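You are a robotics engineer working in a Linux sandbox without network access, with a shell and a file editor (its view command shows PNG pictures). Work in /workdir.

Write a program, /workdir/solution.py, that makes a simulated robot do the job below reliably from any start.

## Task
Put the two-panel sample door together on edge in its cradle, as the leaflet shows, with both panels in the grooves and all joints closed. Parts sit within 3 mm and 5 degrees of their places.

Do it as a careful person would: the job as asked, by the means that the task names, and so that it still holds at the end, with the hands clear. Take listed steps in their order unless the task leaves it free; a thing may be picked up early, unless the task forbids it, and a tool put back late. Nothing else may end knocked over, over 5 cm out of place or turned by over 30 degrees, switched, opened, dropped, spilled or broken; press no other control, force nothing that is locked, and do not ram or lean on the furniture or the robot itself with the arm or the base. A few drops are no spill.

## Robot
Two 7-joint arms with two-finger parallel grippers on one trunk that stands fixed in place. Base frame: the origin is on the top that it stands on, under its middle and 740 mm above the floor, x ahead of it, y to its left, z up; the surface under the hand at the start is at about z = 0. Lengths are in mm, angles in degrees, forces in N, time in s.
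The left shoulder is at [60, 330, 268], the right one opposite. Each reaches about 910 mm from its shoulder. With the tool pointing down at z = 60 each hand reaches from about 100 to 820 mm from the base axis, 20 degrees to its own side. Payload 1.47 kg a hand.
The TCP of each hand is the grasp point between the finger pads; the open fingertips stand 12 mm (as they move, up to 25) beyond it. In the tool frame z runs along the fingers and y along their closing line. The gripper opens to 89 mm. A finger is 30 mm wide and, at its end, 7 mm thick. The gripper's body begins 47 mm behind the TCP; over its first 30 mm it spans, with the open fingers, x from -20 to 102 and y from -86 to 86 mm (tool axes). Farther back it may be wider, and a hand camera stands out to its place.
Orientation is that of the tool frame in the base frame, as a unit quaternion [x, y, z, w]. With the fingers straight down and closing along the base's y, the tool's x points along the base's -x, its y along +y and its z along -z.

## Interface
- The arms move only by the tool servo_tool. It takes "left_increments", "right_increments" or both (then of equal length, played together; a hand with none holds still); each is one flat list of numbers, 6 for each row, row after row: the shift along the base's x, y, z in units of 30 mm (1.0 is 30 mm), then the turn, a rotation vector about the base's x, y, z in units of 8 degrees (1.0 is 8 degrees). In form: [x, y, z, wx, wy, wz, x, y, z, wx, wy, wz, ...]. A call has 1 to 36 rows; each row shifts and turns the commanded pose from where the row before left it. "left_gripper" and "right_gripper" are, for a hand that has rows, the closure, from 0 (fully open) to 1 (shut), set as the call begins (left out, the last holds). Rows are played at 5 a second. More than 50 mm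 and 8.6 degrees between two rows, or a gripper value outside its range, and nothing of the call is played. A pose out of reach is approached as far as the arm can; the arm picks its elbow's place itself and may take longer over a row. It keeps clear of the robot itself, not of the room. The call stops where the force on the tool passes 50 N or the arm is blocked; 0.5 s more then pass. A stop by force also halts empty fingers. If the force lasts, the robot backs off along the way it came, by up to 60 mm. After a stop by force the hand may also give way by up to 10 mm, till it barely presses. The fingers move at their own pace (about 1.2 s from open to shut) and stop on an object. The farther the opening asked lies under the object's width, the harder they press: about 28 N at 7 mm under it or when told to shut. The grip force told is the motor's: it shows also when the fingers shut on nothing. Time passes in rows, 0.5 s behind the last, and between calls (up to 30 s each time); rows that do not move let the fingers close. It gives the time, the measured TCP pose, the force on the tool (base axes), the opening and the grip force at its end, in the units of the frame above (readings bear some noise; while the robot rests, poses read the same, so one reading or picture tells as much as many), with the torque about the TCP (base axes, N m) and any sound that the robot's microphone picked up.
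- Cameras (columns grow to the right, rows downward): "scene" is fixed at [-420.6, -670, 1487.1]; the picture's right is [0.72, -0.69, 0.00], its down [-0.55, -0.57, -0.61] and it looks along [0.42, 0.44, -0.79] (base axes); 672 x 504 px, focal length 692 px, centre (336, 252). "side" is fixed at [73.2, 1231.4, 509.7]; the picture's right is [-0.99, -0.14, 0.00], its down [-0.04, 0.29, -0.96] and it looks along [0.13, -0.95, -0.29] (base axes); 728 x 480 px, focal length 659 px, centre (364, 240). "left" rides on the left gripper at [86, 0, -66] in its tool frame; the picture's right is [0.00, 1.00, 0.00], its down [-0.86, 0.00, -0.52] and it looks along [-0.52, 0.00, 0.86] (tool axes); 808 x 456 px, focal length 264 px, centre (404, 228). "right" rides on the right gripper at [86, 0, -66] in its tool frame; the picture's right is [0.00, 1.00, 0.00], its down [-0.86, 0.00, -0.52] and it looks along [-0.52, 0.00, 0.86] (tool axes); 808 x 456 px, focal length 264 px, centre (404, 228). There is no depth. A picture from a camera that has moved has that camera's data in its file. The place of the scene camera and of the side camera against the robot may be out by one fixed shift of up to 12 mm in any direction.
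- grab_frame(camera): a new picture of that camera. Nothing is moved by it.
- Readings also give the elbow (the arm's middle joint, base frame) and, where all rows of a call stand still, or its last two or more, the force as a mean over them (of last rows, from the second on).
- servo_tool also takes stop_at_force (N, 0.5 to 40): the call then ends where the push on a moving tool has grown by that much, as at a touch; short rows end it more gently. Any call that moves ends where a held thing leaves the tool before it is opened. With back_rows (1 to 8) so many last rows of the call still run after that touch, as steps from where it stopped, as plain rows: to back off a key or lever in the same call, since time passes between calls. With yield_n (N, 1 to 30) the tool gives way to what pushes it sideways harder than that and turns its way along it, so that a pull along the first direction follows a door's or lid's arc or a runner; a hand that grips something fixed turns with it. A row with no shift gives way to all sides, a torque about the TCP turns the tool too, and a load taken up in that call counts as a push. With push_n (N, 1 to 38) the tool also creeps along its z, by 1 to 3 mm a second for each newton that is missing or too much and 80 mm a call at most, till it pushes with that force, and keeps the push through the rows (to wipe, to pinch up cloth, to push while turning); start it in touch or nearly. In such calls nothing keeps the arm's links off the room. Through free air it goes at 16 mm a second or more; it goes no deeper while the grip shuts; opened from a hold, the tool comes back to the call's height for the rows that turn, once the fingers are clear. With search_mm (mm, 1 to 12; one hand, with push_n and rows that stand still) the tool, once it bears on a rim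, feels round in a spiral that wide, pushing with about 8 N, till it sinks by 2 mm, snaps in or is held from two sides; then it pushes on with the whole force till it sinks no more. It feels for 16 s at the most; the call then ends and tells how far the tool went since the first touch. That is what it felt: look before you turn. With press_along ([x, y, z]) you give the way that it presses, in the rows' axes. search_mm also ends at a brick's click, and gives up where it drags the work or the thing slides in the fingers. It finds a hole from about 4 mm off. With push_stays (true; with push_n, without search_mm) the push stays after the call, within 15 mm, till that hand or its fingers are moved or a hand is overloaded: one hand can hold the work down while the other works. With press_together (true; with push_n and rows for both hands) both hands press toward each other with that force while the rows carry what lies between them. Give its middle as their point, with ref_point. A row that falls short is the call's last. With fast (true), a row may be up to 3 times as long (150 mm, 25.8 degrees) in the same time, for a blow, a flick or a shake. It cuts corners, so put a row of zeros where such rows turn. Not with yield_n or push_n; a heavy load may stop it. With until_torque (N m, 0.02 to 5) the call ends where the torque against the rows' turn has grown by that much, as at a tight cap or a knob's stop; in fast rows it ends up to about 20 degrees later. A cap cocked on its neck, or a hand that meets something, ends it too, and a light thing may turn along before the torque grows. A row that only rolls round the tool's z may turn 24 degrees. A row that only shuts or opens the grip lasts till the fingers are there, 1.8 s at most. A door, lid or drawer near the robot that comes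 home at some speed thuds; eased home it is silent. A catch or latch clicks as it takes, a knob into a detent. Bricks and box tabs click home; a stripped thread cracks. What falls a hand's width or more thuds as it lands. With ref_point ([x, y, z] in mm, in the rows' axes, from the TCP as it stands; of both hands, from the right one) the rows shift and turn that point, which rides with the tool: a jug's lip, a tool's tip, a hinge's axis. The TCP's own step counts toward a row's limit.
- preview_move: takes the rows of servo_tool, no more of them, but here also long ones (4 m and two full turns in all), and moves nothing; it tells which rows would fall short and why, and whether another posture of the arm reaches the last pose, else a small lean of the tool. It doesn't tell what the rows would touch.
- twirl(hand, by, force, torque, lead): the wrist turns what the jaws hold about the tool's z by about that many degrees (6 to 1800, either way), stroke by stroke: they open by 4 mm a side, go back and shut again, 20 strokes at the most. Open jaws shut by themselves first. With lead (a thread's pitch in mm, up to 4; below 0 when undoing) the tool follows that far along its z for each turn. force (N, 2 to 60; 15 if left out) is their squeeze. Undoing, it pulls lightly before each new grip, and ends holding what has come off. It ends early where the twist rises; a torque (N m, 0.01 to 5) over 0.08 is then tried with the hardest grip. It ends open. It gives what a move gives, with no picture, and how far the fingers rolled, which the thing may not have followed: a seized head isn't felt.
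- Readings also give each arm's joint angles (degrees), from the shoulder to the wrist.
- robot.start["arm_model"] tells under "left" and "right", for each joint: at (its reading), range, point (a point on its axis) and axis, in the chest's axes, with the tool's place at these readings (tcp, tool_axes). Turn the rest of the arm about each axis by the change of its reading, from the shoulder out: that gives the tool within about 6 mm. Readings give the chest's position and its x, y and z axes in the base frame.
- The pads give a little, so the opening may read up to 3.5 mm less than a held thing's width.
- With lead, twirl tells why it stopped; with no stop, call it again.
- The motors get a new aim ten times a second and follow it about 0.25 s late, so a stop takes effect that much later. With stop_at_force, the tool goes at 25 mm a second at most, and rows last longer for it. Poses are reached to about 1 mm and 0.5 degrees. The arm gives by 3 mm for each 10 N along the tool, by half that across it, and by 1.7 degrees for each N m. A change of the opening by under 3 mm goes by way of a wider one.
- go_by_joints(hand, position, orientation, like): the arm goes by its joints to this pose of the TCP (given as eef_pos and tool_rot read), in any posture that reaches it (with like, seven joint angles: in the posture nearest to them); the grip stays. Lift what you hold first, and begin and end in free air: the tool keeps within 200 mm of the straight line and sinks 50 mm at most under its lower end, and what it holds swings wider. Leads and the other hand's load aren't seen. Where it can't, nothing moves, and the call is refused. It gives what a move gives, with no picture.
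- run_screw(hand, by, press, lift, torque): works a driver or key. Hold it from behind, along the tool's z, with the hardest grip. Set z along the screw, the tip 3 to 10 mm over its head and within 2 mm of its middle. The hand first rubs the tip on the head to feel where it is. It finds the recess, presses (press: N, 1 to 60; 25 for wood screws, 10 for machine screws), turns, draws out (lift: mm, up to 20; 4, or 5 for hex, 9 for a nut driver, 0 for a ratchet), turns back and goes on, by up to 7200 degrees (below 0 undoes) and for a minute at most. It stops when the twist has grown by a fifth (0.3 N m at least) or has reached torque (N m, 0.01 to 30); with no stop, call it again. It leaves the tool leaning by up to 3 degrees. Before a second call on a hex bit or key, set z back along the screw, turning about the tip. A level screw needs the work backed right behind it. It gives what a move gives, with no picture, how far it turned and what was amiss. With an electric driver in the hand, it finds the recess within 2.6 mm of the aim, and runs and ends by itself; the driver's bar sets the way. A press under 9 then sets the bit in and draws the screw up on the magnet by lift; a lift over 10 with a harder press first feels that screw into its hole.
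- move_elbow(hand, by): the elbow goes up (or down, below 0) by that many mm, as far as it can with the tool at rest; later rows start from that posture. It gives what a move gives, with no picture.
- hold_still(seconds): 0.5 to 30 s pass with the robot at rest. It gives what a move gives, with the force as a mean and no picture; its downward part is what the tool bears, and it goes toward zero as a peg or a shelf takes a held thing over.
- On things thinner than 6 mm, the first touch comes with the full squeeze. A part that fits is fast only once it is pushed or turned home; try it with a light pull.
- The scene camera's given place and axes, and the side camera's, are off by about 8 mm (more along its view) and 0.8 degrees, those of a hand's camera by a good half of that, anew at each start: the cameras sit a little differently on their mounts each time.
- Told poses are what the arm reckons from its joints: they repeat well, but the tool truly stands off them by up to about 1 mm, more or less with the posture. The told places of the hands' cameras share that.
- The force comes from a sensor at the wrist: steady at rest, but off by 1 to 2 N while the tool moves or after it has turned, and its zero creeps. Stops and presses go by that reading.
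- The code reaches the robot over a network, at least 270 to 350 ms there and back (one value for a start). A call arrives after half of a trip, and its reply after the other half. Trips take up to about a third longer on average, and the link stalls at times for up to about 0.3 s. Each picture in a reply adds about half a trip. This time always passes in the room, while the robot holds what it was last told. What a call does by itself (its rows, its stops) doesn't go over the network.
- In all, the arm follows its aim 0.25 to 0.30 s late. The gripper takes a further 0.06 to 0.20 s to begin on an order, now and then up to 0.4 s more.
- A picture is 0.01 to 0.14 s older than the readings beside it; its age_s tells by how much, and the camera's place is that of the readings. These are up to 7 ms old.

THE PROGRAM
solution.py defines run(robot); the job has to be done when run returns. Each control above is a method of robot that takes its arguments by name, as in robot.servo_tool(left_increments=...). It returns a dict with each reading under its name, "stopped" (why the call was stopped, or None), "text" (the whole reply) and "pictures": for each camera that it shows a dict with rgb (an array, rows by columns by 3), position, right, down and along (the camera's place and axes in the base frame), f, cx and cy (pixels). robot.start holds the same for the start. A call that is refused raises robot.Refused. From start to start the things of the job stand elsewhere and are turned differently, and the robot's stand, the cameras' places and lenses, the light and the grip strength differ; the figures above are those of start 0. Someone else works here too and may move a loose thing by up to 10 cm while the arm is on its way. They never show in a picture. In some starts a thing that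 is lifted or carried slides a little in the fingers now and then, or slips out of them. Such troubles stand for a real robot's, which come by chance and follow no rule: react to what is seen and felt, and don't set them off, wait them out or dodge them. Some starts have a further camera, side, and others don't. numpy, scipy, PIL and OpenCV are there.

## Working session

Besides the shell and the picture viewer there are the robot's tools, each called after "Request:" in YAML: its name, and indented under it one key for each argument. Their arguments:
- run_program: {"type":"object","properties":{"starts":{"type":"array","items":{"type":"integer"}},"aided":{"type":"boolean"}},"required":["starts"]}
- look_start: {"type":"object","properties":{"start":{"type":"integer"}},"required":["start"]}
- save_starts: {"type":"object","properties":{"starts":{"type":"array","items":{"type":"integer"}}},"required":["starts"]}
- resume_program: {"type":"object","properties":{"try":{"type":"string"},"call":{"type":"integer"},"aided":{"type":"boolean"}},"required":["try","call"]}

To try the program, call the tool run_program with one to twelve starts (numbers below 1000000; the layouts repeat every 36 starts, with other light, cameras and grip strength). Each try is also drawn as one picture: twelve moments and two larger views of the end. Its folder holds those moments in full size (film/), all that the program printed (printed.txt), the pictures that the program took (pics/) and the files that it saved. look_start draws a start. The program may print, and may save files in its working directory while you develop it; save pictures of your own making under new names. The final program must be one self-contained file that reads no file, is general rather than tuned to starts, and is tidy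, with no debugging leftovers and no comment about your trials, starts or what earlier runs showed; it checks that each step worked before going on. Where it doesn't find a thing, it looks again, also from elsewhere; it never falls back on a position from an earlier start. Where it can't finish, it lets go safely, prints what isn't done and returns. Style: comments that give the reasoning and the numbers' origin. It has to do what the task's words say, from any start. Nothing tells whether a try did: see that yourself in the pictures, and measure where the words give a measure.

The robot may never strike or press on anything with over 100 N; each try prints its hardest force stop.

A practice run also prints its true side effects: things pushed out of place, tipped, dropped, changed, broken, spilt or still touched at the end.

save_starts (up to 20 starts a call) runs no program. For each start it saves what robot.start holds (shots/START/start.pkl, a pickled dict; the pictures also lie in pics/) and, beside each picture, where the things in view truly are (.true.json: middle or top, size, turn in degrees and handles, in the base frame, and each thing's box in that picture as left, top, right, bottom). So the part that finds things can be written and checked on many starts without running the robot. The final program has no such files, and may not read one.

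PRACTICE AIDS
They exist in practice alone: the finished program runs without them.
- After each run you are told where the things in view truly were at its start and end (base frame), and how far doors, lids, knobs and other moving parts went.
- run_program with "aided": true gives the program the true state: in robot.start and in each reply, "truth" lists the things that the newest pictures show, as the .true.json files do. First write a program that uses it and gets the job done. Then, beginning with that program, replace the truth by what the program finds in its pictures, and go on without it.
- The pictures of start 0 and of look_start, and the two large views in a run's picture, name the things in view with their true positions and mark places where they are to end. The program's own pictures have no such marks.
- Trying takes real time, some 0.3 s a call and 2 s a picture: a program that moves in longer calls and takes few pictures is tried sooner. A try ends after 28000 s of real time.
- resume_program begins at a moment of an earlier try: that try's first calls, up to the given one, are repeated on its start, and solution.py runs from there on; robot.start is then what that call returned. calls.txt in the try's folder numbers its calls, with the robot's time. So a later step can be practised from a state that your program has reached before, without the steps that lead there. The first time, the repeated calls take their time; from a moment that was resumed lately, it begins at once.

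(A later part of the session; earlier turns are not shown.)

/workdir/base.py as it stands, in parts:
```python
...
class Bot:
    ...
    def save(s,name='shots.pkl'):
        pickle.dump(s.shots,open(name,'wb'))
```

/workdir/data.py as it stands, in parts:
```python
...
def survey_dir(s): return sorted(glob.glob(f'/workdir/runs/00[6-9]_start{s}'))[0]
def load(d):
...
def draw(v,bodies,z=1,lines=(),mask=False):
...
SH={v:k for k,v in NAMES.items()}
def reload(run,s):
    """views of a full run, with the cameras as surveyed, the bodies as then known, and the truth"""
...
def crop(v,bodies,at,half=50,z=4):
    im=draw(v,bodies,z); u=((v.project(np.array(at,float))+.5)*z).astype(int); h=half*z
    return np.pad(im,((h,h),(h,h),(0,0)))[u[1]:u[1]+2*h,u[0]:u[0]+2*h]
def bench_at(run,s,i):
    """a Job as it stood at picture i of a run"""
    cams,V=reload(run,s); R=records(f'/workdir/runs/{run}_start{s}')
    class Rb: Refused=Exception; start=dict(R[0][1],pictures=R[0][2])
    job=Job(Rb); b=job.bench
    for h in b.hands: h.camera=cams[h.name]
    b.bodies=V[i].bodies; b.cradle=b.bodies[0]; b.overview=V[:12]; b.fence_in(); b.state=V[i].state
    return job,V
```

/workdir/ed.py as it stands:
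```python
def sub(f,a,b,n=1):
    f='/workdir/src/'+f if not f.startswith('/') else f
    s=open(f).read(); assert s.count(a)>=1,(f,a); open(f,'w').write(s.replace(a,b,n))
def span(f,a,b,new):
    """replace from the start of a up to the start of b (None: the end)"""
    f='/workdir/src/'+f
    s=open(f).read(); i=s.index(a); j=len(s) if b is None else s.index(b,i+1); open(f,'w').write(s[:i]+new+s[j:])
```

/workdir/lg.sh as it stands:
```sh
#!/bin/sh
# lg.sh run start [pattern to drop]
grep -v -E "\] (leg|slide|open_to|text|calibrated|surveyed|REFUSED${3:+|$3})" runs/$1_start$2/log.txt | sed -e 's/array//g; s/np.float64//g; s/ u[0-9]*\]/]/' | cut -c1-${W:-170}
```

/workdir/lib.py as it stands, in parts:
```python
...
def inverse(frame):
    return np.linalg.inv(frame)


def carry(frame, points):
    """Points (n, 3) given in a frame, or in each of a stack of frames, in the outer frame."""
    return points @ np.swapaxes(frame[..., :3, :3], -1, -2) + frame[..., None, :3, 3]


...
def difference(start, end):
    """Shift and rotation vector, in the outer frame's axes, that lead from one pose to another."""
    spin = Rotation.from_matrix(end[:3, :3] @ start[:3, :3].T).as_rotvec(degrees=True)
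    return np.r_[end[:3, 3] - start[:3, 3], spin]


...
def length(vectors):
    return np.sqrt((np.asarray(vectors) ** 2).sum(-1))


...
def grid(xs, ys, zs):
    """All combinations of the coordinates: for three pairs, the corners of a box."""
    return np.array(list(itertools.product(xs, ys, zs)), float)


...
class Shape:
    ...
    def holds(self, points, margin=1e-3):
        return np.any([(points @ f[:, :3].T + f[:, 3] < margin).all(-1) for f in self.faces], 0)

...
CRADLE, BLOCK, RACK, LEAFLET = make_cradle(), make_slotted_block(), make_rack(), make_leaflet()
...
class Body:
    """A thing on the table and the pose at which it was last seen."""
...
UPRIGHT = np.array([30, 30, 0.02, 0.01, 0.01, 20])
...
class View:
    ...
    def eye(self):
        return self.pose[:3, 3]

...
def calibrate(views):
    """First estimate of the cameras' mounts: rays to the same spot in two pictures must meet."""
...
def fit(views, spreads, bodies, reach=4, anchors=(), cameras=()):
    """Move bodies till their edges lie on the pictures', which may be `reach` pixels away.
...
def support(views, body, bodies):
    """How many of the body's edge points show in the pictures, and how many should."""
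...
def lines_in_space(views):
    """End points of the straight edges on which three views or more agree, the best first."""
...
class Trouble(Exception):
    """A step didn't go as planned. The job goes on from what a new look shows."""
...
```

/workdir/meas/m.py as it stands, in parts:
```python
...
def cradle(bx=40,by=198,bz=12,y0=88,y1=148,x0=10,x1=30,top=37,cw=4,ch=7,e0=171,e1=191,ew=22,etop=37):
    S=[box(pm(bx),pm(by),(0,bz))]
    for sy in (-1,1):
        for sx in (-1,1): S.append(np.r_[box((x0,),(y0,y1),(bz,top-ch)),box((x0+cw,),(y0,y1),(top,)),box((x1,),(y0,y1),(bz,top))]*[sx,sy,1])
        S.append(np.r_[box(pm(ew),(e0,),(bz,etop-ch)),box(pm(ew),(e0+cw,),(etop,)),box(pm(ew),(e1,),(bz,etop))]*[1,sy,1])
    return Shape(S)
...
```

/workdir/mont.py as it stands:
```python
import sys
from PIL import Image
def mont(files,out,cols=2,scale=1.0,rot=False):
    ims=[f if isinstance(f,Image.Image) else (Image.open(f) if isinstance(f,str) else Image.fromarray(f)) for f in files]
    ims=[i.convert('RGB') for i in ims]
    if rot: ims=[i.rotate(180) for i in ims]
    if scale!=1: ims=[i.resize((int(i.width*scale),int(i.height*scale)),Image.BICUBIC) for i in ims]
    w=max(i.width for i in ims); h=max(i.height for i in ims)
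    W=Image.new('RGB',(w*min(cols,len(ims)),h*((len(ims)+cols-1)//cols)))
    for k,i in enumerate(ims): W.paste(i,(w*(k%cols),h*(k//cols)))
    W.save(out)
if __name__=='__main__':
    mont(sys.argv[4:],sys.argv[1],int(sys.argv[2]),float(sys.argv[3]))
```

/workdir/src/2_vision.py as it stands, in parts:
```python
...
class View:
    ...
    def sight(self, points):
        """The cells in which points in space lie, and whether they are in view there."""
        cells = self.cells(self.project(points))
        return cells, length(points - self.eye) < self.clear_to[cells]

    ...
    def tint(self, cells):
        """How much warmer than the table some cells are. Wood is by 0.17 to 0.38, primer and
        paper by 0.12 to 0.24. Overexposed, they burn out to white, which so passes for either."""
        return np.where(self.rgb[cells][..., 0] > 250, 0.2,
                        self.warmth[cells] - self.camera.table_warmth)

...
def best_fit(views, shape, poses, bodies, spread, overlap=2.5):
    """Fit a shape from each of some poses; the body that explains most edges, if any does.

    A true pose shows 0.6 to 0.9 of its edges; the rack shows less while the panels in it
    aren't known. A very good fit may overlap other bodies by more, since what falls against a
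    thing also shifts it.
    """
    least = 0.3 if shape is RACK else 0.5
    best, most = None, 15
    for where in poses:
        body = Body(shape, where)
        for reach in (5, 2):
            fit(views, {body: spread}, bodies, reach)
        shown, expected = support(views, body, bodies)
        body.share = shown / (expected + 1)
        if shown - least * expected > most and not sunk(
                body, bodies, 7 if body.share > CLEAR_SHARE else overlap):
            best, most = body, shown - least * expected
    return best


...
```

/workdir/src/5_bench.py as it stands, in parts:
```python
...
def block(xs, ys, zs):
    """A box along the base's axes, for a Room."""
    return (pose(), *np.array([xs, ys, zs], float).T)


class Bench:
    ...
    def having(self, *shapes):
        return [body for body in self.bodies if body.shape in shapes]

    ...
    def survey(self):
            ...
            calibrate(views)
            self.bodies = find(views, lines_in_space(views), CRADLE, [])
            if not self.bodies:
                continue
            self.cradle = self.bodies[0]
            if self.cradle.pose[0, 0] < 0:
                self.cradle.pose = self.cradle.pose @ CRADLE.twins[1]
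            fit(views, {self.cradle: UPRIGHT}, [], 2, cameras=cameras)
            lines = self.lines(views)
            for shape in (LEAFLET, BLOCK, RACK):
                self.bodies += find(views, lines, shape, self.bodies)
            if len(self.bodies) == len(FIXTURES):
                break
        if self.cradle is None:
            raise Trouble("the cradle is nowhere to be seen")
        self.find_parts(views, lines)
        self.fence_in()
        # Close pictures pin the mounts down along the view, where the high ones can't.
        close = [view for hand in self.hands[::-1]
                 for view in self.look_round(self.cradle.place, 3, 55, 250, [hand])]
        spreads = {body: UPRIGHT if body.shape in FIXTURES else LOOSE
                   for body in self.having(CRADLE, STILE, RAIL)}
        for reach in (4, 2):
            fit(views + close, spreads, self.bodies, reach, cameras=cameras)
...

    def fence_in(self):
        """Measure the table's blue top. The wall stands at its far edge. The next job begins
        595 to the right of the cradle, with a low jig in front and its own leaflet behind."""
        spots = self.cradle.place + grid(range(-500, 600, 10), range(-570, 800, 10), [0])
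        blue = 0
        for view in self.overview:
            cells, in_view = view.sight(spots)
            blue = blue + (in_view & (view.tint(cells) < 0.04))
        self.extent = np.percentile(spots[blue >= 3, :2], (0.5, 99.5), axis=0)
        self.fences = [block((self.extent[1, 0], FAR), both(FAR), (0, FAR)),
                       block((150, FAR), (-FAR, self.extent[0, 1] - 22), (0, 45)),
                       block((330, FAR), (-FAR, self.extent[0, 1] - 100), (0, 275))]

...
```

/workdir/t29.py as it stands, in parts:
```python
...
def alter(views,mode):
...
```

```bash
cd /workdir && (python3 t29.py over $(seq 0 3 35); python3 t29.py overwarm $(seq 1 3 35); python3 t29.py under,sharp,blur,cold $(seq 2 6 35)) > meas/expo.txt 2>&1 &
cd /workdir && grep -c -E "inserted.* 1[0-9][0-9]\." runs/037_start*/log.txt | grep -v ":0"; W=150 ./lg.sh 037 124 "doubt|held|watcher|searched|recheck|leaflet" | head -90
```

```text
runs/037_start124/log.txt:1
runs/037_start142/log.txt:4
[c89 p23 t209] grooves (([494., 103., 10.]), ([-0.84, 1.03])) (([181., 103., 9.]), ([1.35, 0.57])) (([485., -25., 10.]), ([-0.96, 1.28]))
[c89 p23 t209] == advance bottom stile stile [563.76 314.24 21.65] wanted tilt 89
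[c99 p25 t228] stile grooves [0. 2.69]
[c99 p25 t228] pick left cost 0.43 tcp [ 0. 0. 12.25] z [ 0. -0. -1.] width 19.00 to [325. -30. 34.] 43.00 43.00
[c109 p27 t254] TROUBLE a part has slipped out of the fingers
[c110 p27 t255] FORGET stile [325.14 -29.86 103.37]
[c126 p32 t287] FORGET endrail [493.75 103.45 9.71]
[c141 p37 t318] grooves (([181., 103., 9.]), ([1.35, 0.57])) (([485., -25., 10.]), ([-0.96, 1.28])) (([498., 102., 9.]), ([-0.84, 1.03]))
[c141 p37 t318] == advance bottom stile stile [393.58 58.79 9.76] wanted tilt 0
[c147 p39 t334] stile grooves [-0.68 0.37]
[c147 p39 t334] pick left cost 4.66 tcp [ 18.46 -79.76 0. ] z [-0.71 -0.71 0. ] width 45.00 to [430. 400. 170.] 53.00 69.00
[c180 p46 t410] grooves (([181., 103., 9.]), ([1.35, 0.57])) (([485., -25., 10.]), ([-0.96, 1.28])) (([498., 102., 9.]), ([-0.84, 1.03]))
[c180 p46 t410] == advance bottom stile stile [430. 400.13 170. ] wanted tilt 90
[c189 p48 t428] stile grooves [-1.63 0.37]
[c189 p48 t428] pick left cost 2.06 tcp [ 0. -3.56 17.4 ] z [ 0. -0.5 -0.87] width 19.00 to [325. -30. 34.] 43.00 43.00
[c190 p48 t432] NO PATH 30 left [47.0, -41.5, -82.8, 120.7, 7.2, 78.7, -24.6] [55.1, 31.2, -53.3, 100.5, -17.2, 103.5, -46.6] [-71.9, -30.2, -2.0, 110
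[c190 p48 t432] NO PATH 22 left [47.0, -41.5, -82.8, 120.7, 7.2, 78.7, -24.6] [55.1, 31.2, -53.3, 100.5, -17.2, 103.5, -46.6] [-71.9, -30.2, -2.0, 110
[c190 p48 t432] NO PATH 15 left [47.0, -41.5, -82.8, 120.7, 7.2, 78.7, -24.6] [55.1, 31.2, -53.3, 100.5, -17.2, 103.5, -46.6] [-71.9, -30.2, -2.0, 110
[c210 p52 t479] inserted [-0.43 -0.13 -0.02 0.1 -0.01 -0.06]
[c220 p56 t491] seated [ 0.4 -0.02 -0.02 0.04 0.09 -0.03] [688. 806.]
[c220 p56 t491] grooves (([181., 103., 9.]), ([1.35, 0.57])) (([485., -25., 10.]), ([-0.96, 1.28])) (([498., 102., 9.]), ([-0.84, 1.03]))
[c220 p56 t491] == advance middle rail twin [181.38 103.32 9.45] wanted tilt 0
[c230 p58 t512] TROUBLE something nearby has moved
[c262 p68 t575] grooves (([180., 104., 10.]), ([1.35, 0.57])) (([485., -25., 10.]), ([-0.96, 1.28])) (([498., 102., 9.]), ([-0.84, 1.03]))
[c262 p68 t575] == advance middle rail twin [179.63 103.69 9.89] wanted tilt 0
[c269 p70 t591] pick left cost 3.84 tcp [19.36 0. 0.67] z [-0.87 0. -0.5 ] width 45.00 to [325. -30. 122.] 69.00 69.00
[c297 p76 t653] inserted [ 0.52 -0.36 -0.91 0.32 0.03 -0.02]
[c307 p80 t664] seated [ 0.95 -0.81 -1.09 -0.04 0.12 0.2 ] [319. 456.]
[c325 p85 t699] grooves (([326., -31., 121.]), ([1.35, 0.57])) (([485., -25., 10.]), ([-0.96, 1.28])) (([498., 102., 9.]), ([-0.84, 1.03]))
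[c325 p85 t699] == advance right end rail endrail [484.81 -25. 10.1 ] wanted tilt 0
[c332 p87 t716] pick right cost 5.05 tcp [-18.46 0. -5.53] z [0.71 0. 0.71] width 45.00 to [ 325. -177. 122.] 69.00 69.00
[c351 p91 t767] inserted [ 0.94 -0.56 -0.07 -0.05 0.21 -0.01]
[c361 p95 t778] seated [ 0.24 -0.37 -0.01 0.14 -0.01 0.02] [356. 418.]
[c361 p95 t778] grooves (([326., -31., 121.]), ([1.35, 0.57])) (([ 326., -178., 122.]), ([-0.96, 1.28])) (([498., 102., 9.]), ([-0.84, 1.03]))
[c361 p95 t778] == advance left end rail endrail [497.71 102.33 9.04] wanted tilt 1
[c370 p97 t796] pick left cost 3.50 tcp [-19.36 0. 0.67] z [ 0.87 0. -0.5 ] width 45.00 to [325. 118. 122.] 69.00 69.00
[c389 p101 t839] inserted [ 0.05 0.72 -0.81 -0.07 0.24 0.1 ]
[c399 p105 t850] seated [-0.18 0.2 -1. -0.13 0.1 -0.1 ] [347. 446.]
[c399 p105 t850] grooves (([326., -31., 121.]), ([1.35, 0.57])) (([ 326., -178., 122.]), ([-0.96, 1.28])) (([325., 118., 121.]), ([-0.84, 1.03]))
[c399 p105 t850] == advance left panel panel [ 389.44 -349.45 78.86] wanted tilt 88
[c410 p107 t873] pick right cost 1.04 tcp [ 0. 9.86 36.85] z [ 0. -0. -1.] width 6.00 to [325. 44. 121.] 30.00 30.00
[c421 p109 t899] TROUBLE a part has slipped out of the fingers
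[c422 p109 t900] FORGET panel [440.4 -78.97 351.16]
[c437 p114 t928] grooves (([326., -31., 121.]), ([1.35, 0.57])) (([ 326., -178., 122.]), ([-0.96, 1.28])) (([325., 118., 121.]), ([-0.84, 1.03]))
[c437 p114 t928] == advance left panel panel [ 320.23 -349.92 78.97] wanted tilt 88
[c446 p116 t948] pick right cost 2.52 tcp [ 0. 9.86 36.85] z [ 0. -0. -1.] width 6.00 to [325. 44. 121.] 30.00 30.00
[c479 p122 t1023] inserted [ 0.18 0.27 -0.2 -0.01 0.02 -0.17]
[c489 p126 t1034] seated [-0.16 -0.28 0.53 0.05 -0.01 0.04] [109. 150.]
[c506 p131 t1066] grooves (([326., -31., 121.]), ([1.35, 0.57])) (([ 326., -178., 122.]), ([-0.96, 1.28])) (([325., 118., 121.]), ([-0.84, 1.03]))
[c506 p131 t1066] == advance right panel panel [648.66 -56.32 4.77] wanted tilt 1
[c524 p134 t1110] press left [0. 0. 0. 0. 0. 0.] left [-0.2 0.3 0.9 0. 0.1 0.1] F [-1.4 1. 4.4]
[c525 p134 t1120] press left [-93.2 -0.1 -0. -0. 0. 13.2] left [-93.5 1. 1. 0.1 0.4 13.4] F [ 1.3 -1.1 2.9]
[c526 p134 t1129] press left [-93.2 -0.1 -0. -0. 0. 13.2] left [-0.1 -0.5 0.8 -0. 0.1 0.1] F [0.3 2. 5. ]
[c529 p135 t1133] dragged 70 [-186.34 -0.16 -1.02] off [ 5.92 6.72 0.27 -0.16 0.28 5.71]
[c529 p135 t1133] grooves (([326., -31., 121.]), ([1.35, 0.57])) (([ 326., -178., 122.]), ([-0.96, 1.28])) (([325., 118., 121.]), ([-0.84, 1.03]))
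[c529 p135 t1133] == advance right panel panel [468.75 -50.33 3.25] wanted tilt 0
[c547 p138 t1171] press right [0. 0. 0. 0. 0. 0.] left [-0.1 -0.2 0.7 0.1 0. -0.1] F [-0.4 -1. 3.2]
[c548 p138 t1178] press right [-39.8 -0. -0. -0. 0. -9.5] left [-0.4 -1.4 0.6 -0. 0. -0.2] F [0.5 1.5 2.7]
[c551 p139 t1181] dragged 70 [-39.76 -0.03 -0.89] off [ 5.77 -1.47 0.88 0.01 0.17 -0.06]
[c551 p139 t1181] grooves (([326., -31., 121.]), ([1.35, 0.57])) (([ 326., -178., 122.]), ([-0.96, 1.28])) (([325., 118., 121.]), ([-0.84, 1.03]))
[c551 p139 t1181] == advance right panel panel [434.59 -52.05 3.86] wanted tilt 0
[c559 p141 t1197] pick right cost 0.84 tcp [-2.61 15. 66.13] z [ 0. 0. -1.] width 6.00 to [ 325. -103. 121.] 89.00 30.00
[c568 p143 t1218] press right [0. 0. 0. 0. 0. 0.] left [-0.1 -0.5 -0.8 -0.3 0.5 -0.3] F [ 7.7 0.8 -0.3]
[c569 p143 t1222] press right [ -4.4 3.8 28.3 -24.7 3.5 2.2] left [-0.4 -0. 0. -0. 0.3 -0.2] F [ 5.5 -1.1 1.1]
[c570 p143 t1226] press right [-12.2 -8.4 30.2 1.4 5. 10.9] left [ 6.3 -1.1 1.5 0.3 -0.1 0. ] F [ 0.3 -0.3 0.4]
[c590 p147 t1270] inserted [ 1.4 0.85 136.7 -0.17 -0.52 0.27]
[c603 p151 t1298] inserted [ 1.45 0.88 0.17 -0.06 0.1 0.01]
[c613 p155 t1309] seated [ 0.11 -0.33 0.77 -0. 0.03 0.11] [140. 170.]
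[c613 p155 t1309] grooves (([326., -31., 121.]), ([1.35, 0.57])) (([ 326., -178., 122.]), ([-0.96, 1.28])) (([325., 118., 121.]), ([-0.84, 1.03]))
[c613 p155 t1309] == advance top stile stile [ 164.21 -203.21 22.4 ] wanted tilt 90
[c615 p155 t1316] NO PATH 30 left [-72.2, 40.5, 94.5, 135.0, 38.7, 53.1, -15.7] [-15.2, -60.2, 118.7, 108.0, -12.4, 55.5, 80.0] [-72.4, -29.9, -1.8, 1
[c615 p155 t1316] NO PATH 18 left [-72.2, 40.5, 94.5, 135.0, 38.7, 53.1, -15.7] [-15.2, -60.2, 118.7, 108.0, -12.4, 55.5, 80.0] [-72.4, -29.9, -1.8, 1
[c626 p157 t1335] stile grooves [-1.91 0. ]
[c626 p157 t1335] plan without path right False
[c626 p157 t1335] plan without path right True
[c626 p157 t1335] plan without path right True
[c626 p157 t1335] plan without path left True
[c626 p157 t1335] pick left cost 1.90 tcp [ 0. 6.47 -9.27] z [ 0. -0.26 0.97] width 19.00 to [325. -30. 209.] 43.00 43.00
[c639 p159 t1372] NO PATH 30 left [21.1, 27.7, 58.6, 124.2, -44.5, 32.1, -149.1] [35.4, -16.1, 12.0, 127.2, 15.8, 58.3, 130.1] [-72.3, -29.9, -1.7, 10
[c652 p161 t1404] inserted [ 0.52 -0.25 -0.56 -0.55 -0.31 0.13]
[c662 p165 t1415] seated [ 0.46 0.3 -0.5 -0. -0.28 0.03] [356. 413.]
[c662 p165 t1415] grooves (([326., -31., 121.]), ([1.35, 0.57])) (([ 326., -178., 122.]), ([-0.96, 1.28])) (([325., 118., 121.]), ([-0.84, 1.03]))
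```

```bash
cd /workdir && sed -n '/advance left panel/,/advance top/p' runs/037_start142/log.txt | grep -E "advance|pick|held|inserted|watcher|seated|TROUB|slide.*stopped" | sed 's/ t[0-9]* u[0-9]*\]//; s/stopped in row.*/STOP/; s/shown.*//' | cut -c1-170 | head -70; grep seated runs/037_start142/log.txt | cut -c1-100
```

```text
[c270 p65 == advance left panel panel [ 389.37 -348.81 78.05] wanted tilt 88
[c282 p67 pick right cost 1.03 tcp [ 0. 9.86 36.85] z [ 0. -0. -1.] width 6.00 to [325. 44. 121.] 30.00 30.00
[c295 p69 watcher [3.2, 3.2, 3.8, 3.9, 4.9, 5.6, 5.8, 6.3]
[c301 p71 held 2 moved [ 0.31 1.87 -1.01 -0.16 -0.05 0.02] share 0.80 
[c307 p73 held 2 moved [-0.28 -0.06 0.45 -0.08 0.08 0.15] share 0.83 
[c309 p73 slide right [ 0. 0. -160. 0. 0. 0.] left [-0.4 0. -7.7 0. -0. 0. ] F [-0.3 -0.7 0.9] open 6.10 STOP
[c309 p73 inserted [ 0.37 -0.02 -0.33 -0.02 0.04 -0.04]
[c319 p77 seated [ 0.32 0.08 1.09 0.07 -0.16 0.02] [175. 217.]
[c319 p77 == advance right panel panel [ 320.24 -349.04 78.7 ] wanted tilt 88
[c329 p79 pick left cost 2.29 tcp [ 0. -2.45 58.04] z [ 0. 0.5 -0.87] width 6.00 to [ 325. -103. 121.] 30.00 30.00
[c345 p81 watcher [3.1, 3.5, 3.6, 3.9, 4.5, 5.2, 6.0, 6.6]
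[c351 p83 held 2 moved [ 1.3 -1.74 0.06 -0.01 -1.02 -0.13] share 0.74 
[c357 p85 held 2 moved [-0.83 0.39 -0.29 0.26 0.88 -0.88] share 0.67 
[c358 p85 slide left [ 0. 0. -160. 0. 0. 0.] left [ 0.6 0. -146.8 0.2 -0.1 0.1] F [0. 0.4 0.4] open 6.10 STOP
[c358 p85 inserted [ -0.65 -0.01 138.84 -0.23 0.11 -0.06]
[c363 p87 held 2 moved [ 0.34 0.23 -0.22 0.32 -0.31 0.08] share 0.71 
[c369 p89 held 2 moved [-0.39 0.49 0.45 -0.02 0.03 0.76] share 0.73 
[c370 p89 slide left [ 0. 0. -160. 0. 0. 0.] left [ 0.8 0.3 -144.7 0.2 -0. -0.1] F [-0.1 -0.5 -0.4] open 6.10 STOP
[c370 p89 inserted [ -0.81 -0.29 136.67 -0.2 0.01 0.08]
[c375 p91 held 2 moved [ 0.73 0.93 0.31 1.6 -0.34 -0.03] share 0.76 
[c381 p93 held 2 moved [-0.67 0.18 0.24 0.19 0.38 0.03] share 0.76 
[c382 p93 slide left [ 0. 0. -160. 0. 0. 0.] left [ 0.2 -0.5 -145.4 0.4 0.2 0.1] F [ 0.1 -0.2 -0.7] open 6.10 STOP
[c382 p93 inserted [ -0.23 0.46 137.41 -0.39 -0.19 -0.14]
[c387 p95 held 2 moved [ 1.47 -0.52 0.15 -0.36 -0.2 0.25] share 0.69 
[c393 p97 held 2 moved [ 0.41 0.2 0.45 0.24 -0.03 -0.08] share 0.74 
[c394 p97 slide left [ 0. 0. -160. 0. 0. 0.] left [ 0.3 0.1 -147. 0.1 -0. 0. ] F [-0.2 -0.1 0.4] open 6.10 STOP
[c394 p97 inserted [ -0.28 -0.11 139. -0.13 0.04 -0.05]
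[c399 p99 held 2 moved [-2.39 0.07 -3.33 0.2 1.3 -1.49] share 0.72 
[c405 p101 held 2 moved [ 0.94 0.24 2.46 -0.31 -0.89 1.54] share 0.68 
[c410 p103 held 2 moved [ 0.39 -0.21 -0.17 0.09 -0.4 -0.07] share 0.71 
[c416 p105 held 2 moved [-0.41 0.03 -0.19 0. 0.31 0.05] share 0.71 
[c418 p105 slide left [ 0. 0. -160. 0. 0. 0.] left [ 0.2 -0.2 -8.6 0.2 0.1 0.1] F [-0.3 0.3 0.5] open 6.10 STOP
[c418 p105 inserted [-0.19 0.22 0.59 -0.22 -0.13 -0.1 ]
[c428 p109 seated [-0.58 0.43 0.65 -0.07 -0.07 0.07] [138. 174.]
[c428 p109 == advance top stile stile [ 216.46 -148.93 22.39] wanted tilt 90
[c132 p33 t287 u66] seated [ 0.41 0. -0.12 0.05 0.08 0.02] [639. 720.]
[c179 p45 t379 u79] seated [ 0.46 -0.09 0.05 0.07 -0.1 0.04] [418. 535.]
[c225 p55 t469 u90] seated [ 0.13 0.64 -0.5 0.05 0.07 0.1 ] [416. 508.]
[c270 p65 t557 u96] seated [ 0.16 0.06 0.71 0.07 -0.01 0.06] [282. 422.]
[c319 p77 t654 u104] seated [ 0.32 0.08 1.09 0.07 -0.16 0.02] [175. 217.]
[c428 p109 t835 u120] seated [-0.58 0.43 0.65 -0.07 -0.07 0.07] [138. 174.]
[c478 p119 t935 u133] seated [-0.04 -0.31 -0.04 0.07 0.29 0.01] [367. 408.]
```

```bash
cd /workdir && cat > t26.py <<'E'
from data import *
cams,V=reload('037',142)
ims=[]
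for i in (87,88,103,104):
    v=V[i]; print(v.hand, v.eye.round()); B=V[i+2-(i+1)%2].bodies if 0 else v.bodies
    ims.append(crop(v,[],(325,-103,230),70,4))
mont(ims,'v/a.png',2)
E
python3 t26.py; cat meas/expo.txt
```

```text
right [ 537. -159.  332.]
left [ 322. -144.  435.]
right [ 537. -160.  332.]
left [ 324. -140.  435.]
```

View /workdir/v/a.png

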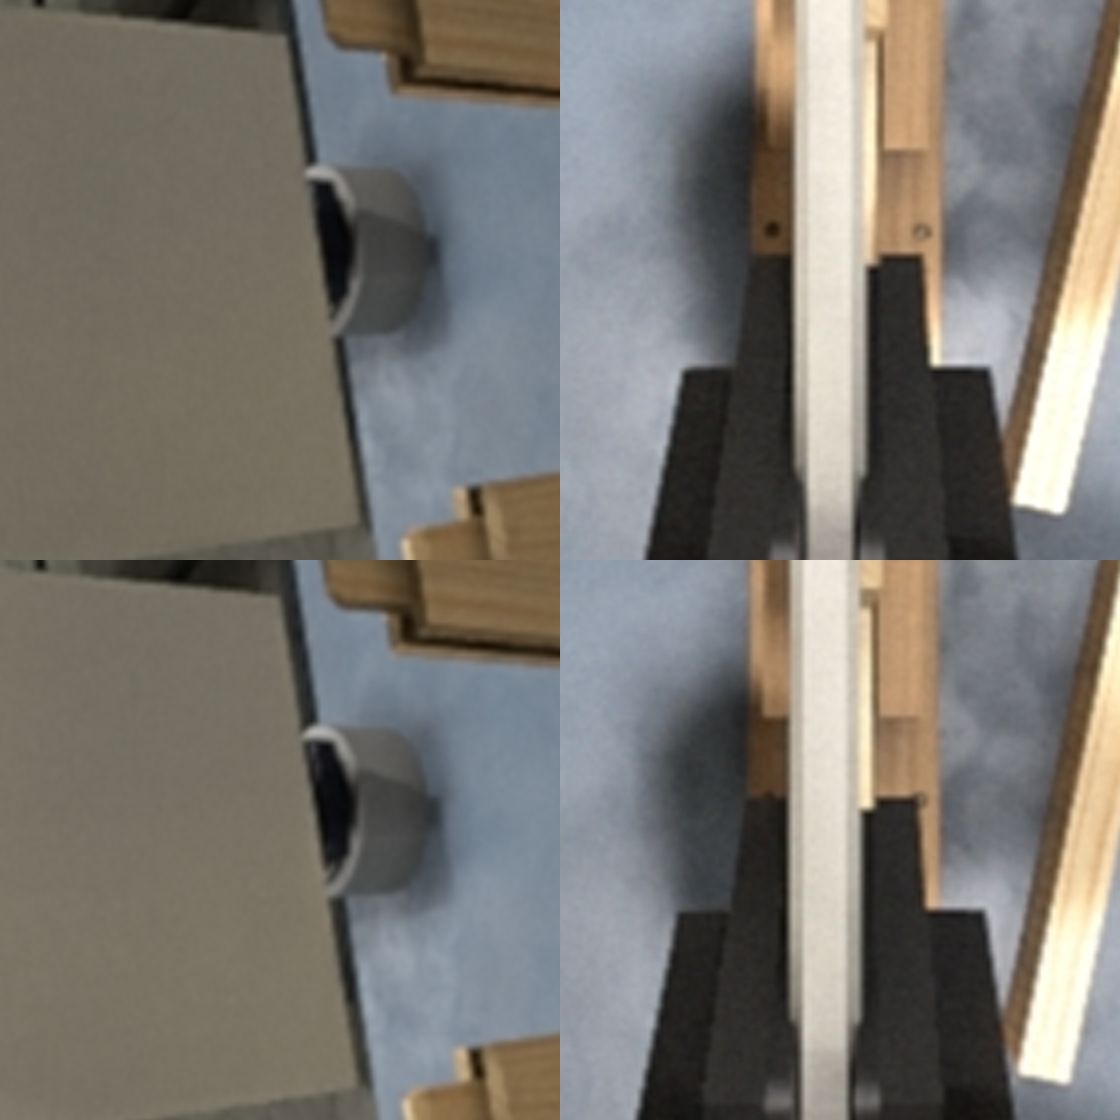

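```bash
cd /workdir && sleep 570; cat meas/expo.txt
```

```text
0; 3; 6; 9; 12; 15; 18; over 21 c[-0.2  0.9]| MISSINGleaflet|4(5) 2(6)| MISSINGblock|1(6)|1(6) 5(5)|1(6) 1(6) 2(6) 63s [ -55 -570  400  590]
24; 27; 30; 33; 1; 4; 7; 10; 13; 16; 19; overwarm 22 c[0.5 0.6]| MISSINGleaflet|0(7) 0(7)|1(6)|0(6)|10(6) 10(5)|0(7) 0(7) 0(7) 45s [ -55 -570  400  600]
25; 28; 31; 34; 2; 8; 14; 20; 26; 32; 2; 8; 
```

```bash
cd /workdir && sed -n '/^class Shape/,$p' src/1_geometry.py; sleep 300; cat meas/expo.txt | tail -3
```

```text
class Shape:
    """A union of convex solids, each given by its corners, with points strung along its edges.

    boxes: corner sets whose bounds stand for the shape in collision checks. Each is kept as a
    frame, a low corner and a high one.
    half_turns: the axes about which a half turn leaves the shape as it was.
    """

    def __init__(self, solids, boxes=None, half_turns=(), spacing=4):
        self.corners = np.concatenate(solids)
        self.low, self.high = self.corners.min(0), self.corners.max(0)
        self.bounds = np.c_[np.r_[np.eye(3), -np.eye(3)], np.r_[-self.high, self.low]]
        self.boxes = [(pose(), box.min(0), box.max(0)) for box in boxes or solids]
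        self.twins = [pose()] + [pose(axes=turn(axis, 180)) for axis in half_turns]
        self.faces = [np.unique(ConvexHull(s).equations.round(5), axis=0) for s in solids]
        self.edges = []
        for solid, faces in zip(solids, self.faces):
            lies_on = np.abs(solid @ faces[:, :3].T + faces[:, 3]) < 0.02
            for i, j in itertools.combinations(range(len(solid)), 2):
                if (lies_on[i] & lies_on[j]).sum() >= 2 and length(solid[j] - solid[i]) > 5:
                    self.edges.append(solid[[i, j]])
        samples = [self._sample_edge(*edge, spacing) for edge in self.edges]
        self.points, self.tangents, self.outward = map(np.concatenate, zip(*samples))
        self.probes = np.r_[self.points, self.points[self.holds(self.points / 2)] / 2]

    def _sample_edge(self, a, b, spacing):
        """Points of a solid's edge at which the whole shape has an edge too.

        A small ring round the point tells: on a flat face half of it lies in the air.
        """
        count, tangent = max(1, round(length(b - a) / spacing)), unit(b - a)
        points = a + np.outer((np.arange(count) + 0.5) / count, b - a)
        ring = turn(tangent, np.arange(0, 360, 5)) @ unit(np.cross(tangent, (0.3, 0.5, 0.8)))
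        in_air = ~self.holds(points[:, None] + 0.1 * ring)
        keep = in_air.any(1) & (np.abs(in_air.sum(1) - 36) > 2)
        return points[keep], np.tile(tangent, (keep.sum(), 1)), unit(in_air @ ring)[keep]

    @cached_property
    def ridges(self):
        """The long outer edges, once for each direction that a half turn doesn't repeat."""
        hull, kept = np.unique(ConvexHull(self.corners).equations.round(5), axis=0), []
        for edge in self.edges + [edge[::-1] for edge in self.edges]:
            outer = (np.abs(edge @ hull[:, :3].T + hull[:, 3]) < 0.02).all(0).sum() >= 2
            if outer and length(edge[1] - edge[0]) > 100 and not any(
                    length(carry(twin, edge) - old).max() < 5 for twin in self.twins for old in kept):
                kept.append(edge)
        return kept

    @cached_property
    def sketch(self):
        """For quick tries: 70 of the edge points, their tangents, and a table of which of them
        show from each of 9 x 9 x 9 directions."""
        index = np.linspace(0, len(self.points) - 1, 70).astype(int)
        lifted = (self.points + 0.2 * self.outward)[index]
        eyes = 5000 * unit(grid(*[range(-4, 5)] * 3))
        shows = np.array([~self.hides(eye, lifted) for eye in eyes])
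        return self.points[index], self.tangents[index], shows

    def holds(self, points, margin=1e-3):
        return np.any([(points @ f[:, :3].T + f[:, 3] < margin).all(-1) for f in self.faces], 0)

    def hides(self, eye, points):
        """Which lines of sight from the eye to the points pass through the shape."""
        def cuts(faces, ends):
            rate = faces[:, :3] @ (ends - eye).T + 1e-12
            share = -(faces[:, :3] @ eye + faces[:, 3])[:, None] / rate
            enters = np.where(rate < 0, share, 0).max(0, initial=0)
            return enters < np.where(rate > 0, share, 1).min(0, initial=1)

        hidden = cuts(self.bounds, points)
        if hidden.any():
            hidden[hidden] = np.any([cuts(faces, points[hidden]) for faces in self.faces], 0)
        return hidden


# ----------------------------------------------------------------------------------------------
# The kit. All sizes were measured in close pictures of it, to about 0.2 mm. In each part's own
# frame x runs through the door's thickness, y along the stiles and z along the rails.
# ----------------------------------------------------------------------------------------------

HALF_THICK, HALF_WIDE = 9.5, 22.5       # stiles and rails are cut from 19 x 45 stock
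HALF_GROOVE, GROOVE_DEPTH = 3.65, 8.0
STILE_END, RAIL_PITCH = 170.0, 147.5    # from the stile's middle to its end and outer mortises
SHOULDER, TENON_TIP = 65.0, 86.0        # from the rail's middle
HALF_PANEL = np.array([3.0, 58.0, 72.0])
CRADLE_FLOOR, CHEEK_TOP = 12.0, 36.0


def make_cradle():
    """A board with two pairs of cheeks and two end stops, each with a 3 x 6 lead-in."""
    solids = [grid(both(37.5), both(195), (0, CRADLE_FLOOR))]
    cheek = np.r_[grid([9.9], (85, 145), (CRADLE_FLOOR, 30)), grid([12.9], (85, 145), [CHEEK_TOP]),
                  grid([30], (85, 145), (CRADLE_FLOOR, CHEEK_TOP))]
    stop = np.r_[grid(both(22), [170.5], (CRADLE_FLOOR, 28)), grid(both(22), [173.5], [34]),
                 grid(both(22), [190], (CRADLE_FLOOR, 34))]
    for end in both(1):
        solids += [cheek * (-1, end, 1), cheek * (1, end, 1), stop * (1, end, 1)]
    return Shape(solids, half_turns=[EZ], spacing=6)


def make_slotted_block():
    cuts = (-90, -63.7), (-56.3, -3.7), (3.7, 56.3), (63.7, 90)
    solids = [grid(both(90), side, (0, 26)) for side in ((-35, -15), (15, 35))]
    solids += [grid(xs, both(15), (0, 26)) for xs in cuts]
    return Shape(solids, [np.concatenate(solids)], [EZ], spacing=6)


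def make_rack():
    solids = [grid(xs, both(70), (6, 26)) for xs in ((-58, -35.8), both(28.2), (35.8, 58))]
    solids.append(grid(both(58), both(70), (0, 6)))
    return Shape(solids, half_turns=[EZ], spacing=6)


def make_stile():
    """The groove opens toward +z; it holds three mortises, 30 long and 24 deep."""
    last, groove, wide = RAIL_PITCH + 15, both(HALF_GROOVE), both(HALF_WIDE)
    solids = [grid(groove, both(last), (-HALF_WIDE, HALF_WIDE - 24))]
    for side in both(1):
        solids += [grid((HALF_GROOVE, HALF_THICK), both(STILE_END), wide) * (side, 1, 1),
                   grid(groove, (last, STILE_END), wide) * (1, side, 1),
                   grid(groove, (15, last - 30), (HALF_WIDE - 24, HALF_WIDE - GROOVE_DEPTH))
                   * (1, side, 1)]
    return Shape(solids, [np.concatenate(solids)], [EZ])


def make_rail(grooved_sides, half_turns):
    """grooved_sides: the signs of y at which the rail's edge has a groove."""
    long = both(SHOULDER)
    core = [side * (HALF_WIDE - GROOVE_DEPTH * (side in grooved_sides)) for side in both(1)]
    face = grid((HALF_GROOVE, HALF_THICK), both(HALF_WIDE), long)
    body = [face, face * (-1, 1, 1), grid(both(HALF_GROOVE), core, long)]
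    tenon = np.r_[grid(both(3.3), both(14.6), (SHOULDER, TENON_TIP - 4)),
                  grid(both(1.6), both(12.5), [TENON_TIP])]
    tenons = [tenon, tenon * (1, 1, -1)]
    return Shape(body + tenons, [np.concatenate(body)] + tenons, half_turns, spacing=3)


def make_panel():
    """A board whose edges are eased from 6 to 3.6 over their last 2."""
    thick, wide, tall = HALF_PANEL
    solid = np.r_[grid(both(thick), both(wide - 2), both(tall - 2)),
                  grid(both(1.8), both(wide), both(tall))]
    return Shape([solid], half_turns=[EX, EY, EZ], spacing=3)


def make_leaflet():
    """An A3 board that leans back by 30 degrees from the front edge of a thin plate, with a
    prop behind it."""
    leaning, board = pose(4 * EZ, turn(EY, 30)), grid((0, 0.5), both(210), (0, 300))
    plate, prop = grid((0, 195), both(212), (-6, 5)), grid((110, 195), both(190), (0, 170))
    leaflet = Shape([carry(leaning, board)], [plate, prop], spacing=10)
    leaflet.boxes.append((leaning, np.array([0, -212, 0]), np.array([20, 212, 303])))
    return leaflet


CRADLE, BLOCK, RACK, LEAFLET = make_cradle(), make_slotted_block(), make_rack(), make_leaflet()
RACK_SLOTS = [pose((x, 0, 6 + HALF_PANEL[2])) for x in both(32)]
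STILE, PANEL = make_stile(), make_panel()
RAIL = make_rail((), [EX, EY, EZ])      # any rail, as long as its grooves haven't been seen
END_RAIL, TWIN_RAIL = make_rail((1,), [EY]), make_rail((-1, 1), [EX, EY, EZ])
RAILS = RAIL, END_RAIL, TWIN_RAIL
FIXTURES = CRADLE, BLOCK, RACK, LEAFLET


class Body:
    """A thing on the table and the pose at which it was last seen."""

    def __init__(self, shape, where):
        self.shape, self.pose = shape, where
        self.share = 0                  # of its edges, that showed when it was found
        self.grooves = np.zeros(2)      # evidence of one in each narrow side, the low one first

    @property
    def place(self):
        return self.pose[:3, 3]

    def points(self):
        return carry(self.pose, self.shape.points)

    def face_groove(self):
        """Give the frame a half turn if the single groove has shown on the other side."""
        if self.grooves[0] > self.grooves[1]:
            lengthwise = np.eye(3)[self.shape.high.argmax()]
            self.pose, self.grooves = self.pose @ pose(axes=turn(lengthwise, 180)), self.grooves[::-1]
0; 3; 6; 9; 12; 15; 18; over 21 c[-0.2  0.9]| MISSINGleaflet|4(5) 2(6)| MISSINGblock|1(6)|1(6) 5(5)|1(6) 1(6) 2(6) 63s [ -55 -570  400  590]
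24; 27; 30; 33; 1; 4; 7; 10; 13; 16; 19; overwarm 22 c[0.5 0.6]| MISSINGleaflet|0(7) 0(7)|1(6)|0(6)|10(6) 10(5)|0(7) 0(7) 0(7) 45s [ -55 -570  400  600]
25; 28; 31; 34; 2; 8; 14; 20; 26; 32; 2; 8; 14; 20; 26; 32; 2; 8; 14; 20; 26; 32; 2; 8; 14; 20; 26; 32; 
```

```bash
cd /workdir && cat > t30.py <<'E'
from t29 import *
def two(a):
    mode,s=a; lib.log=lambda *a:None
    cams,views,Rc=load(survey_dir(s)); views=views[:12]; alter(views,mode); calibrate(views)
    B=[Body(SH[n],p) for n,p in pickle.load(open(f'meas/found{s%36}.pkl','rb'))[0]]
    L=[b for b in B if b.shape is LEAFLET][0]; t=Body(LEAFLET,L.pose)
    for r in (5,2): fit(views,{t:UPRIGHT},B[:1],r)
    print(a,'true leaflet support',np.round(support(views,t,B[:1])),difference(L.pose,t.pose).round(1))
    lines=lines_in_space(views); pts=np.linspace(lines[:,0],lines[:,1],5,axis=1)
    on=LEAFLET.holds(carry(inverse(L.pose),pts),4).all(1)
    print(len(lines),[(int(i),int(length(l[1]-l[0])),l[:,2].round().tolist()) for i,l in zip(np.flatnonzero(on),lines[on]) if length(l[1]-l[0])>120])
    Image.fromarray(np.vstack([np.hstack([cv2.resize(draw(v,[t]),None,fx=.5,fy=.5,interpolation=cv2.INTER_AREA) for v in views[i:i+3]]) for i in range(0,12,3)])).save(f'v/a{s}.png')
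with Pool(2) as p: p.map(two,[('over',21),('overwarm',22)])
E
python3 t30.py
```

```text
('over', 21) true leaflet support [ 595. 1177.] [-1.2 -2.1  0.  -0.  -0.   0.1]
294 [(2, 338, [0.0, 3.0]), (32, 201, [184.0, 9.0]), (35, 123, [123.0, 16.0]), (38, 191, [7.0, 174.0]), (103, 288, [8.0, 259.0])]
('overwarm', 22) true leaflet support [411. 850.] [-0.2  0.9  0.  -0.  -0.  -0.2]
314 [(17, 171, [8.0, 8.0]), (48, 167, [3.0, 5.0]), (138, 124, [46.0, 153.0])]
```

```bash
cd /workdir && cat > e.py <<'E'
from ed import *
sub('2_vision.py','''    A true pose shows 0.6 to 0.9 of its edges; the rack shows less while the panels in it
    aren't known. A very good fit may overlap other bodies by more, since what falls against a
    thing also shifts it.
    """
    least = 0.3 if shape is RACK else 0.5
''','''    A true pose shows 0.6 to 0.9 of its edges; the rack shows less while the panels in it
    aren't known, and so does the leaflet before a bright wall. A very good fit may overlap other
    bodies by more, since what falls against a thing also shifts it.
    """
    least = 0.3 if shape in (RACK, LEAFLET) else 0.5
''')
sub('5_bench.py','''            lines = self.lines(views)
            for shape in (LEAFLET''','''            self.measure_table()
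            lines = self.lines(views)
            for shape in (LEAFLET''')
sub('5_bench.py','''        if self.cradle is None:
            raise Trouble("the cradle is nowhere to be seen")
''','''        if len(self.having(CRADLE, LEAFLET)) < 2:
            raise Trouble("the cradle or its leaflet is nowhere to be seen")
''')
span('5_bench.py','    def fence_in(self):','        self.fences = [block((self.extent','''    def measure_table(self):
        """Find how far the blue top extends round the cradle."""
        spots = self.cradle.place + grid(range(-500, 600, 10), range(-570, 800, 10), [0])
        blue = 0
        for view in self.overview:
            cells, in_view = view.sight(spots)
            blue = blue + (in_view & (view.tint(cells) < 0.04))
        self.extent = np.percentile(spots[blue >= 3, :2], (0.5, 99.5), axis=0)

    def fence_in(self):
        """The wall stands at the table's far edge. The next job begins 595 to the right of the
        cradle, with a low jig in front and its own leaflet behind."""
''')
sub('/workdir/data.py','b.fence_in()','b.measure_table(); b.fence_in()')
E
python3 e.py; grep -n "fence_in" *.py | grep -v -E "^(lib|solution|e|data)\.py"; python3 build.py lib; ALL=1 python3 t29.py over 21 133;  ALL=1 python3 t29.py overwarm 22 25; cat src/6_grasp.py
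```

```text
mock.py:93:    def fence_in(b): b.extent,b.fences=R.extent,R.fences
mock.py:94:    lib.Bench.fence_in=fence_in
t5.py:14:    b.overview=views; b.fence_in()
over 21 c[-0.2  0.9]|2(4)|4(5) 2(6)| MISSINGblock|1(6)|1(6) 5(5)|1(6) 1(6) 2(6) 47s [ -55 -570  400  590]
over 133 c[ 0.  -0.1]|474(4)| MISSINGstile0(8)|1(6)|0(7)|1(7) 1(6)| MISSINGrail1(7) 28s [ -55 -570  400  590]
overwarm 22 c[0.4 0.3]|1(5)|0(7) 0(7)|0(7)|1(6)|7(6) 8(5)|0(7) 0(6) 0(6) 35s [ -54 -570  401  600]
overwarm 25 c[-0.1 -0.9]|0(6)|0(9) 1(8)|2(6)|0(7)|1(7) 1(7)|2(7) 1(8) 1(7) 31s [ -55 -571  400  589]
# ----------------------------------------------------------------------------------------------
# Grasps. A grasp is the tool's pose in the part's frame. One is picked that suits both where
# the part lies and where it has to go: a flat rail, say, is taken with the tool leaning by
# 45 degrees, and stands upright once the tool leans by 45 degrees the other way.
# ----------------------------------------------------------------------------------------------

LIFT = 70           # straight way up from a grasp, and down to one
ARRIVAL = 45        # how far above first contact the arm arrives with a part
LEAST_DIP = 0.45    # the tool points down by 27 degrees or more, or the wrist would meet the table
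LEAST_GAP = 1.7     # between the fingers and other things, which are known to about 1
PAD = grid(np.linspace(-15, 15, 7), [0], np.linspace(-36, 0, 9))      # from the fingertip

GRASP = np.dtype([("pose", float, (4, 4)), ("width", float), ("cost", float), ("firm", bool),
                  ("least_dip", float), ("opening", float), ("gap", float)])
Transfer = namedtuple("Transfer", "cost hand grasp origin goal travel pick place tipping",
                      defaults=[()])
Stroke = namedtuple("Stroke", "opening joints")     # the fingers and the arm above a grasp


def grasps_across(size, axis):
    """Tool poses and costs for gripping a box along an axis, with enough of the pads on it."""
    thin, _, long = np.eye(3)[np.argsort(size * (1, 1, 1.5))]       # a tenon counts as long
    across, on_faces = np.cross(axis, long), axis.max() > 0.99
    spots = [np.linspace(*both(0.85 * half), 11 if 30 < half < 100 else 19)
             for half in (max(long @ size, 25), max(np.abs(across) @ size, 10))]
    spots = grid(*spots, [0]) @ np.array([long, across, axis])
    axes = [np.c_[np.cross(side * axis, along), side * axis, along]
            for along in turn(axis, np.arange(0, 360, 15)) @ long for side in both(1)]
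    at_tips = pose(spots[:, None], axes).reshape(-1, 4, 4)
    pads = carry(at_tips, PAD)
    touching = (np.abs(pads) < size).all(-1)
    middle = (pads * touching[..., None]).sum(1) / (touching.sum(1, keepdims=True) + 1e-9)
    costs = 2 * np.maximum(0, 0.7 - touching.mean(1)) + length(middle) / 70
    good = touching.mean(1) > min(0.18, touching.mean(1).max() / 3)
    if axis @ thin < 0.99:
        # The pads must bear on both lips of a groove, or on both edges, or the part rolls.
        needed = HALF_GROOVE if on_faces else abs(np.sign(axis) * size @ across)
        spare = np.minimum((pads @ across).max(1), -(pads @ across).min(1)) - needed
        good &= spare > 3
        costs += np.maximum(0, 5 - spare) / 3
    return at_tips[good] @ pose(-fingertip(2 * np.abs(axis) @ size) * EZ), costs[good]


@cache
def grasps_of(shape):
    """All grasps of a shape, as a table.

    The firm ones close on opposite faces of its body. The others take a tenon, or opposite
    edges of a part that leans on something; they are only good for laying it down elsewhere.
    """
    thin, wide, long = np.eye(3)[np.argsort(shape.high)]
    boxes, found = shape.boxes, []
    least_dip = -0.01 if shape is PANEL else LEAST_DIP      # panels are held higher up
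    axes = [thin, *(turn(long, np.arange(-45, 46, 15)) @ wide)]
    for (i, (_, low, high)), axis in itertools.product(enumerate(boxes), axes):
        width, on_faces = np.abs(axis) @ (high - low), axis.max() > 0.99
        if width < FULL_OPENING - 20:
            tools, costs = grasps_across((high - low) / 2, axis)
            tools, costs = shifted(tools, (low + high) / 2), costs + 2 * (i > 0) + 2 * (not on_faces)
            good = ((Room(boxes).gap(moved(tools, PALM_BALLS), table=-FAR) > 8)
                    & (Room(boxes[:i]).gap(moved(tools, finger_balls(width)), table=-FAR) > 2))
            found += [(tool, width, cost, i == 0 and on_faces, least_dip, 0, 0)
                      for tool, cost in zip(tools[good], costs[good])]
    return np.rec.array(found, GRASP)


def is_square(grasp):
    """Whether a grasp closes on faces, and not on edges."""
    return np.abs(grasp[:3, 1]).max() > 0.99


def squared(grip):
    """A part's pose in the tool frame, once the pads have centred it and laid it flat."""
    axes = grip[:3, :3]
    normal = axes[:, np.abs(axes[1]).argmax()]
    if is_square(inverse(grip)):
        axes = Rotation.align_vectors(np.sign(normal[1]) * EY, normal)[0].as_matrix() @ axes
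    return pose(grip[:3, 3] * (1, 0, 1), axes)


def raised(tools, by):
    """Tool poses lifted as straight up as the plane of their pads allows. A nearly level tool
    draws back as well, since it's only used where there's no room above."""
    closing, along = tools[..., :3, 1], tools[..., :3, 2]
    up = unit(EZ - closing * closing[..., 2:])
    return pose(by * unit(up - 2 * along * (along[..., 2:] > -LEAST_DIP))) @ tools


def finger_room(room, tools, width):
    """For grasp poses: the best opening to come and go with, and the least gap that it leaves."""
    table = -1      # its height is known better than any part's, and a light touch does no harm
    plays = np.array([12, 7, 4])
    gaps = np.minimum(room.gap(moved(tools, hand_balls(width)), 10, table), plays[:, None] - 1)
    free = gaps[0] > 0
    for play, gap in zip(plays, gaps if free.any() else []):
        way = np.array([raised(tools[free], by) for by in (0, 15, 35, LIFT)])
        on_way = room.gap(moved(way, hand_balls(width + 2 * play)), 10, table).min(0)
        gap[free] = np.minimum(gap[free], on_way) + play / 50
    return width + 2 * plays[gaps.argmax(0)], gaps.max(0)


def with_room(room, where, grasps):
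    """Those grasps of a part in a given pose that leave the hand room, each with its opening
    and gap, and their indices."""
    tools, grasps = where @ grasps.pose, grasps.copy()
    grasps.gap, dipped = 0, -tools[:, 2, 2] > grasps.least_dip
    for width in np.unique(grasps.width[dipped]):
        some = dipped & (grasps.width == width)
        grasps.opening[some], grasps.gap[some] = finger_room(room, tools[some], width)
    index = np.flatnonzero(grasps.gap > LEAST_GAP)
    return grasps[index], index


def plan_transfer(bench, part, origin, grasps, goal, travel):
    """The best way to take a part by one of its usable grasps from one pose to another, into
    which it goes straight down by `travel`; None if no grasp suits both."""
    room, options = bench.room([part]), []
    for end in goal @ np.array(part.shape.twins):
        gives, index = with_room(room, end, grasps)
        costs = (gives.cost + 1.5 / np.minimum(gives.gap, grasps.gap[index])
                 + 4 + 2 * ((origin + end) @ gives.pose)[:, 2, 2]
                 + bench.setbacks * bench.random.random(len(index)) / 2)    # try something else
        best = {}       # for each direction of the tool, the best place on the part
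        for i in np.argsort(costs):
            best.setdefault(gives.pose[i, :3, :3].tobytes(), i)
        options += [(costs[i], grasps[index[i]], end, gives.opening[i]) for i in best.values()]
    planners = {hand: hand.planner([PARKED], [part]) for hand in bench.hands}
    best, blocked = None, dict.fromkeys(bench.hands, 0)
    for cost, grasp, end, release in sorted(options, key=first):
        if best and cost + 0.5 > best.cost:
            break
        pick, place = origin @ grasp.pose, end @ grasp.pose
        for hand, planner in planners.items():
            planner.tool_balls = hand_balls(grasp.opening)
            take = planner.stroke([raised(pick, LIFT), pick])
            give = take and planner.stroke([shifted(place, (travel + ARRIVAL) * EZ), place], take[1])
            if not give or (best and best.cost < cost + take[0] + give[0] + 0.1) or blocked[hand] > 2:
                continue
            reached = planner.path(PARKED, take[1], 18, bench.random)
            planner.tool_balls = np.r_[hand_balls(grasp.width),
                                       part_balls(part.shape, inverse(grasp.pose))]
            if reached and planner.path(take[1], give[1], 18, bench.random):
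                best = Transfer(cost + take[0] + give[0], hand, grasp, origin, end, travel,
                                Stroke(grasp.opening, take[1]), Stroke(release, give[1]))
            else:
                log("    plan without path", hand.name, bool(reached))  # DEV
                blocked[hand] += 1
    return best


def lies_over(upper, lower):
    """Whether one body would be in the way if another were lifted."""
    for by in (4, 8, 12, 18, 25, 35, 50):
        relative = inverse(upper.pose) @ shifted(lower.pose, by * EZ)
        if (upper.shape.holds(carry(relative, lower.shape.points), -1.5).any()
                or lower.shape.holds(carry(inverse(relative), upper.shape.points), -1.5).any()):
            return True
    return False
```

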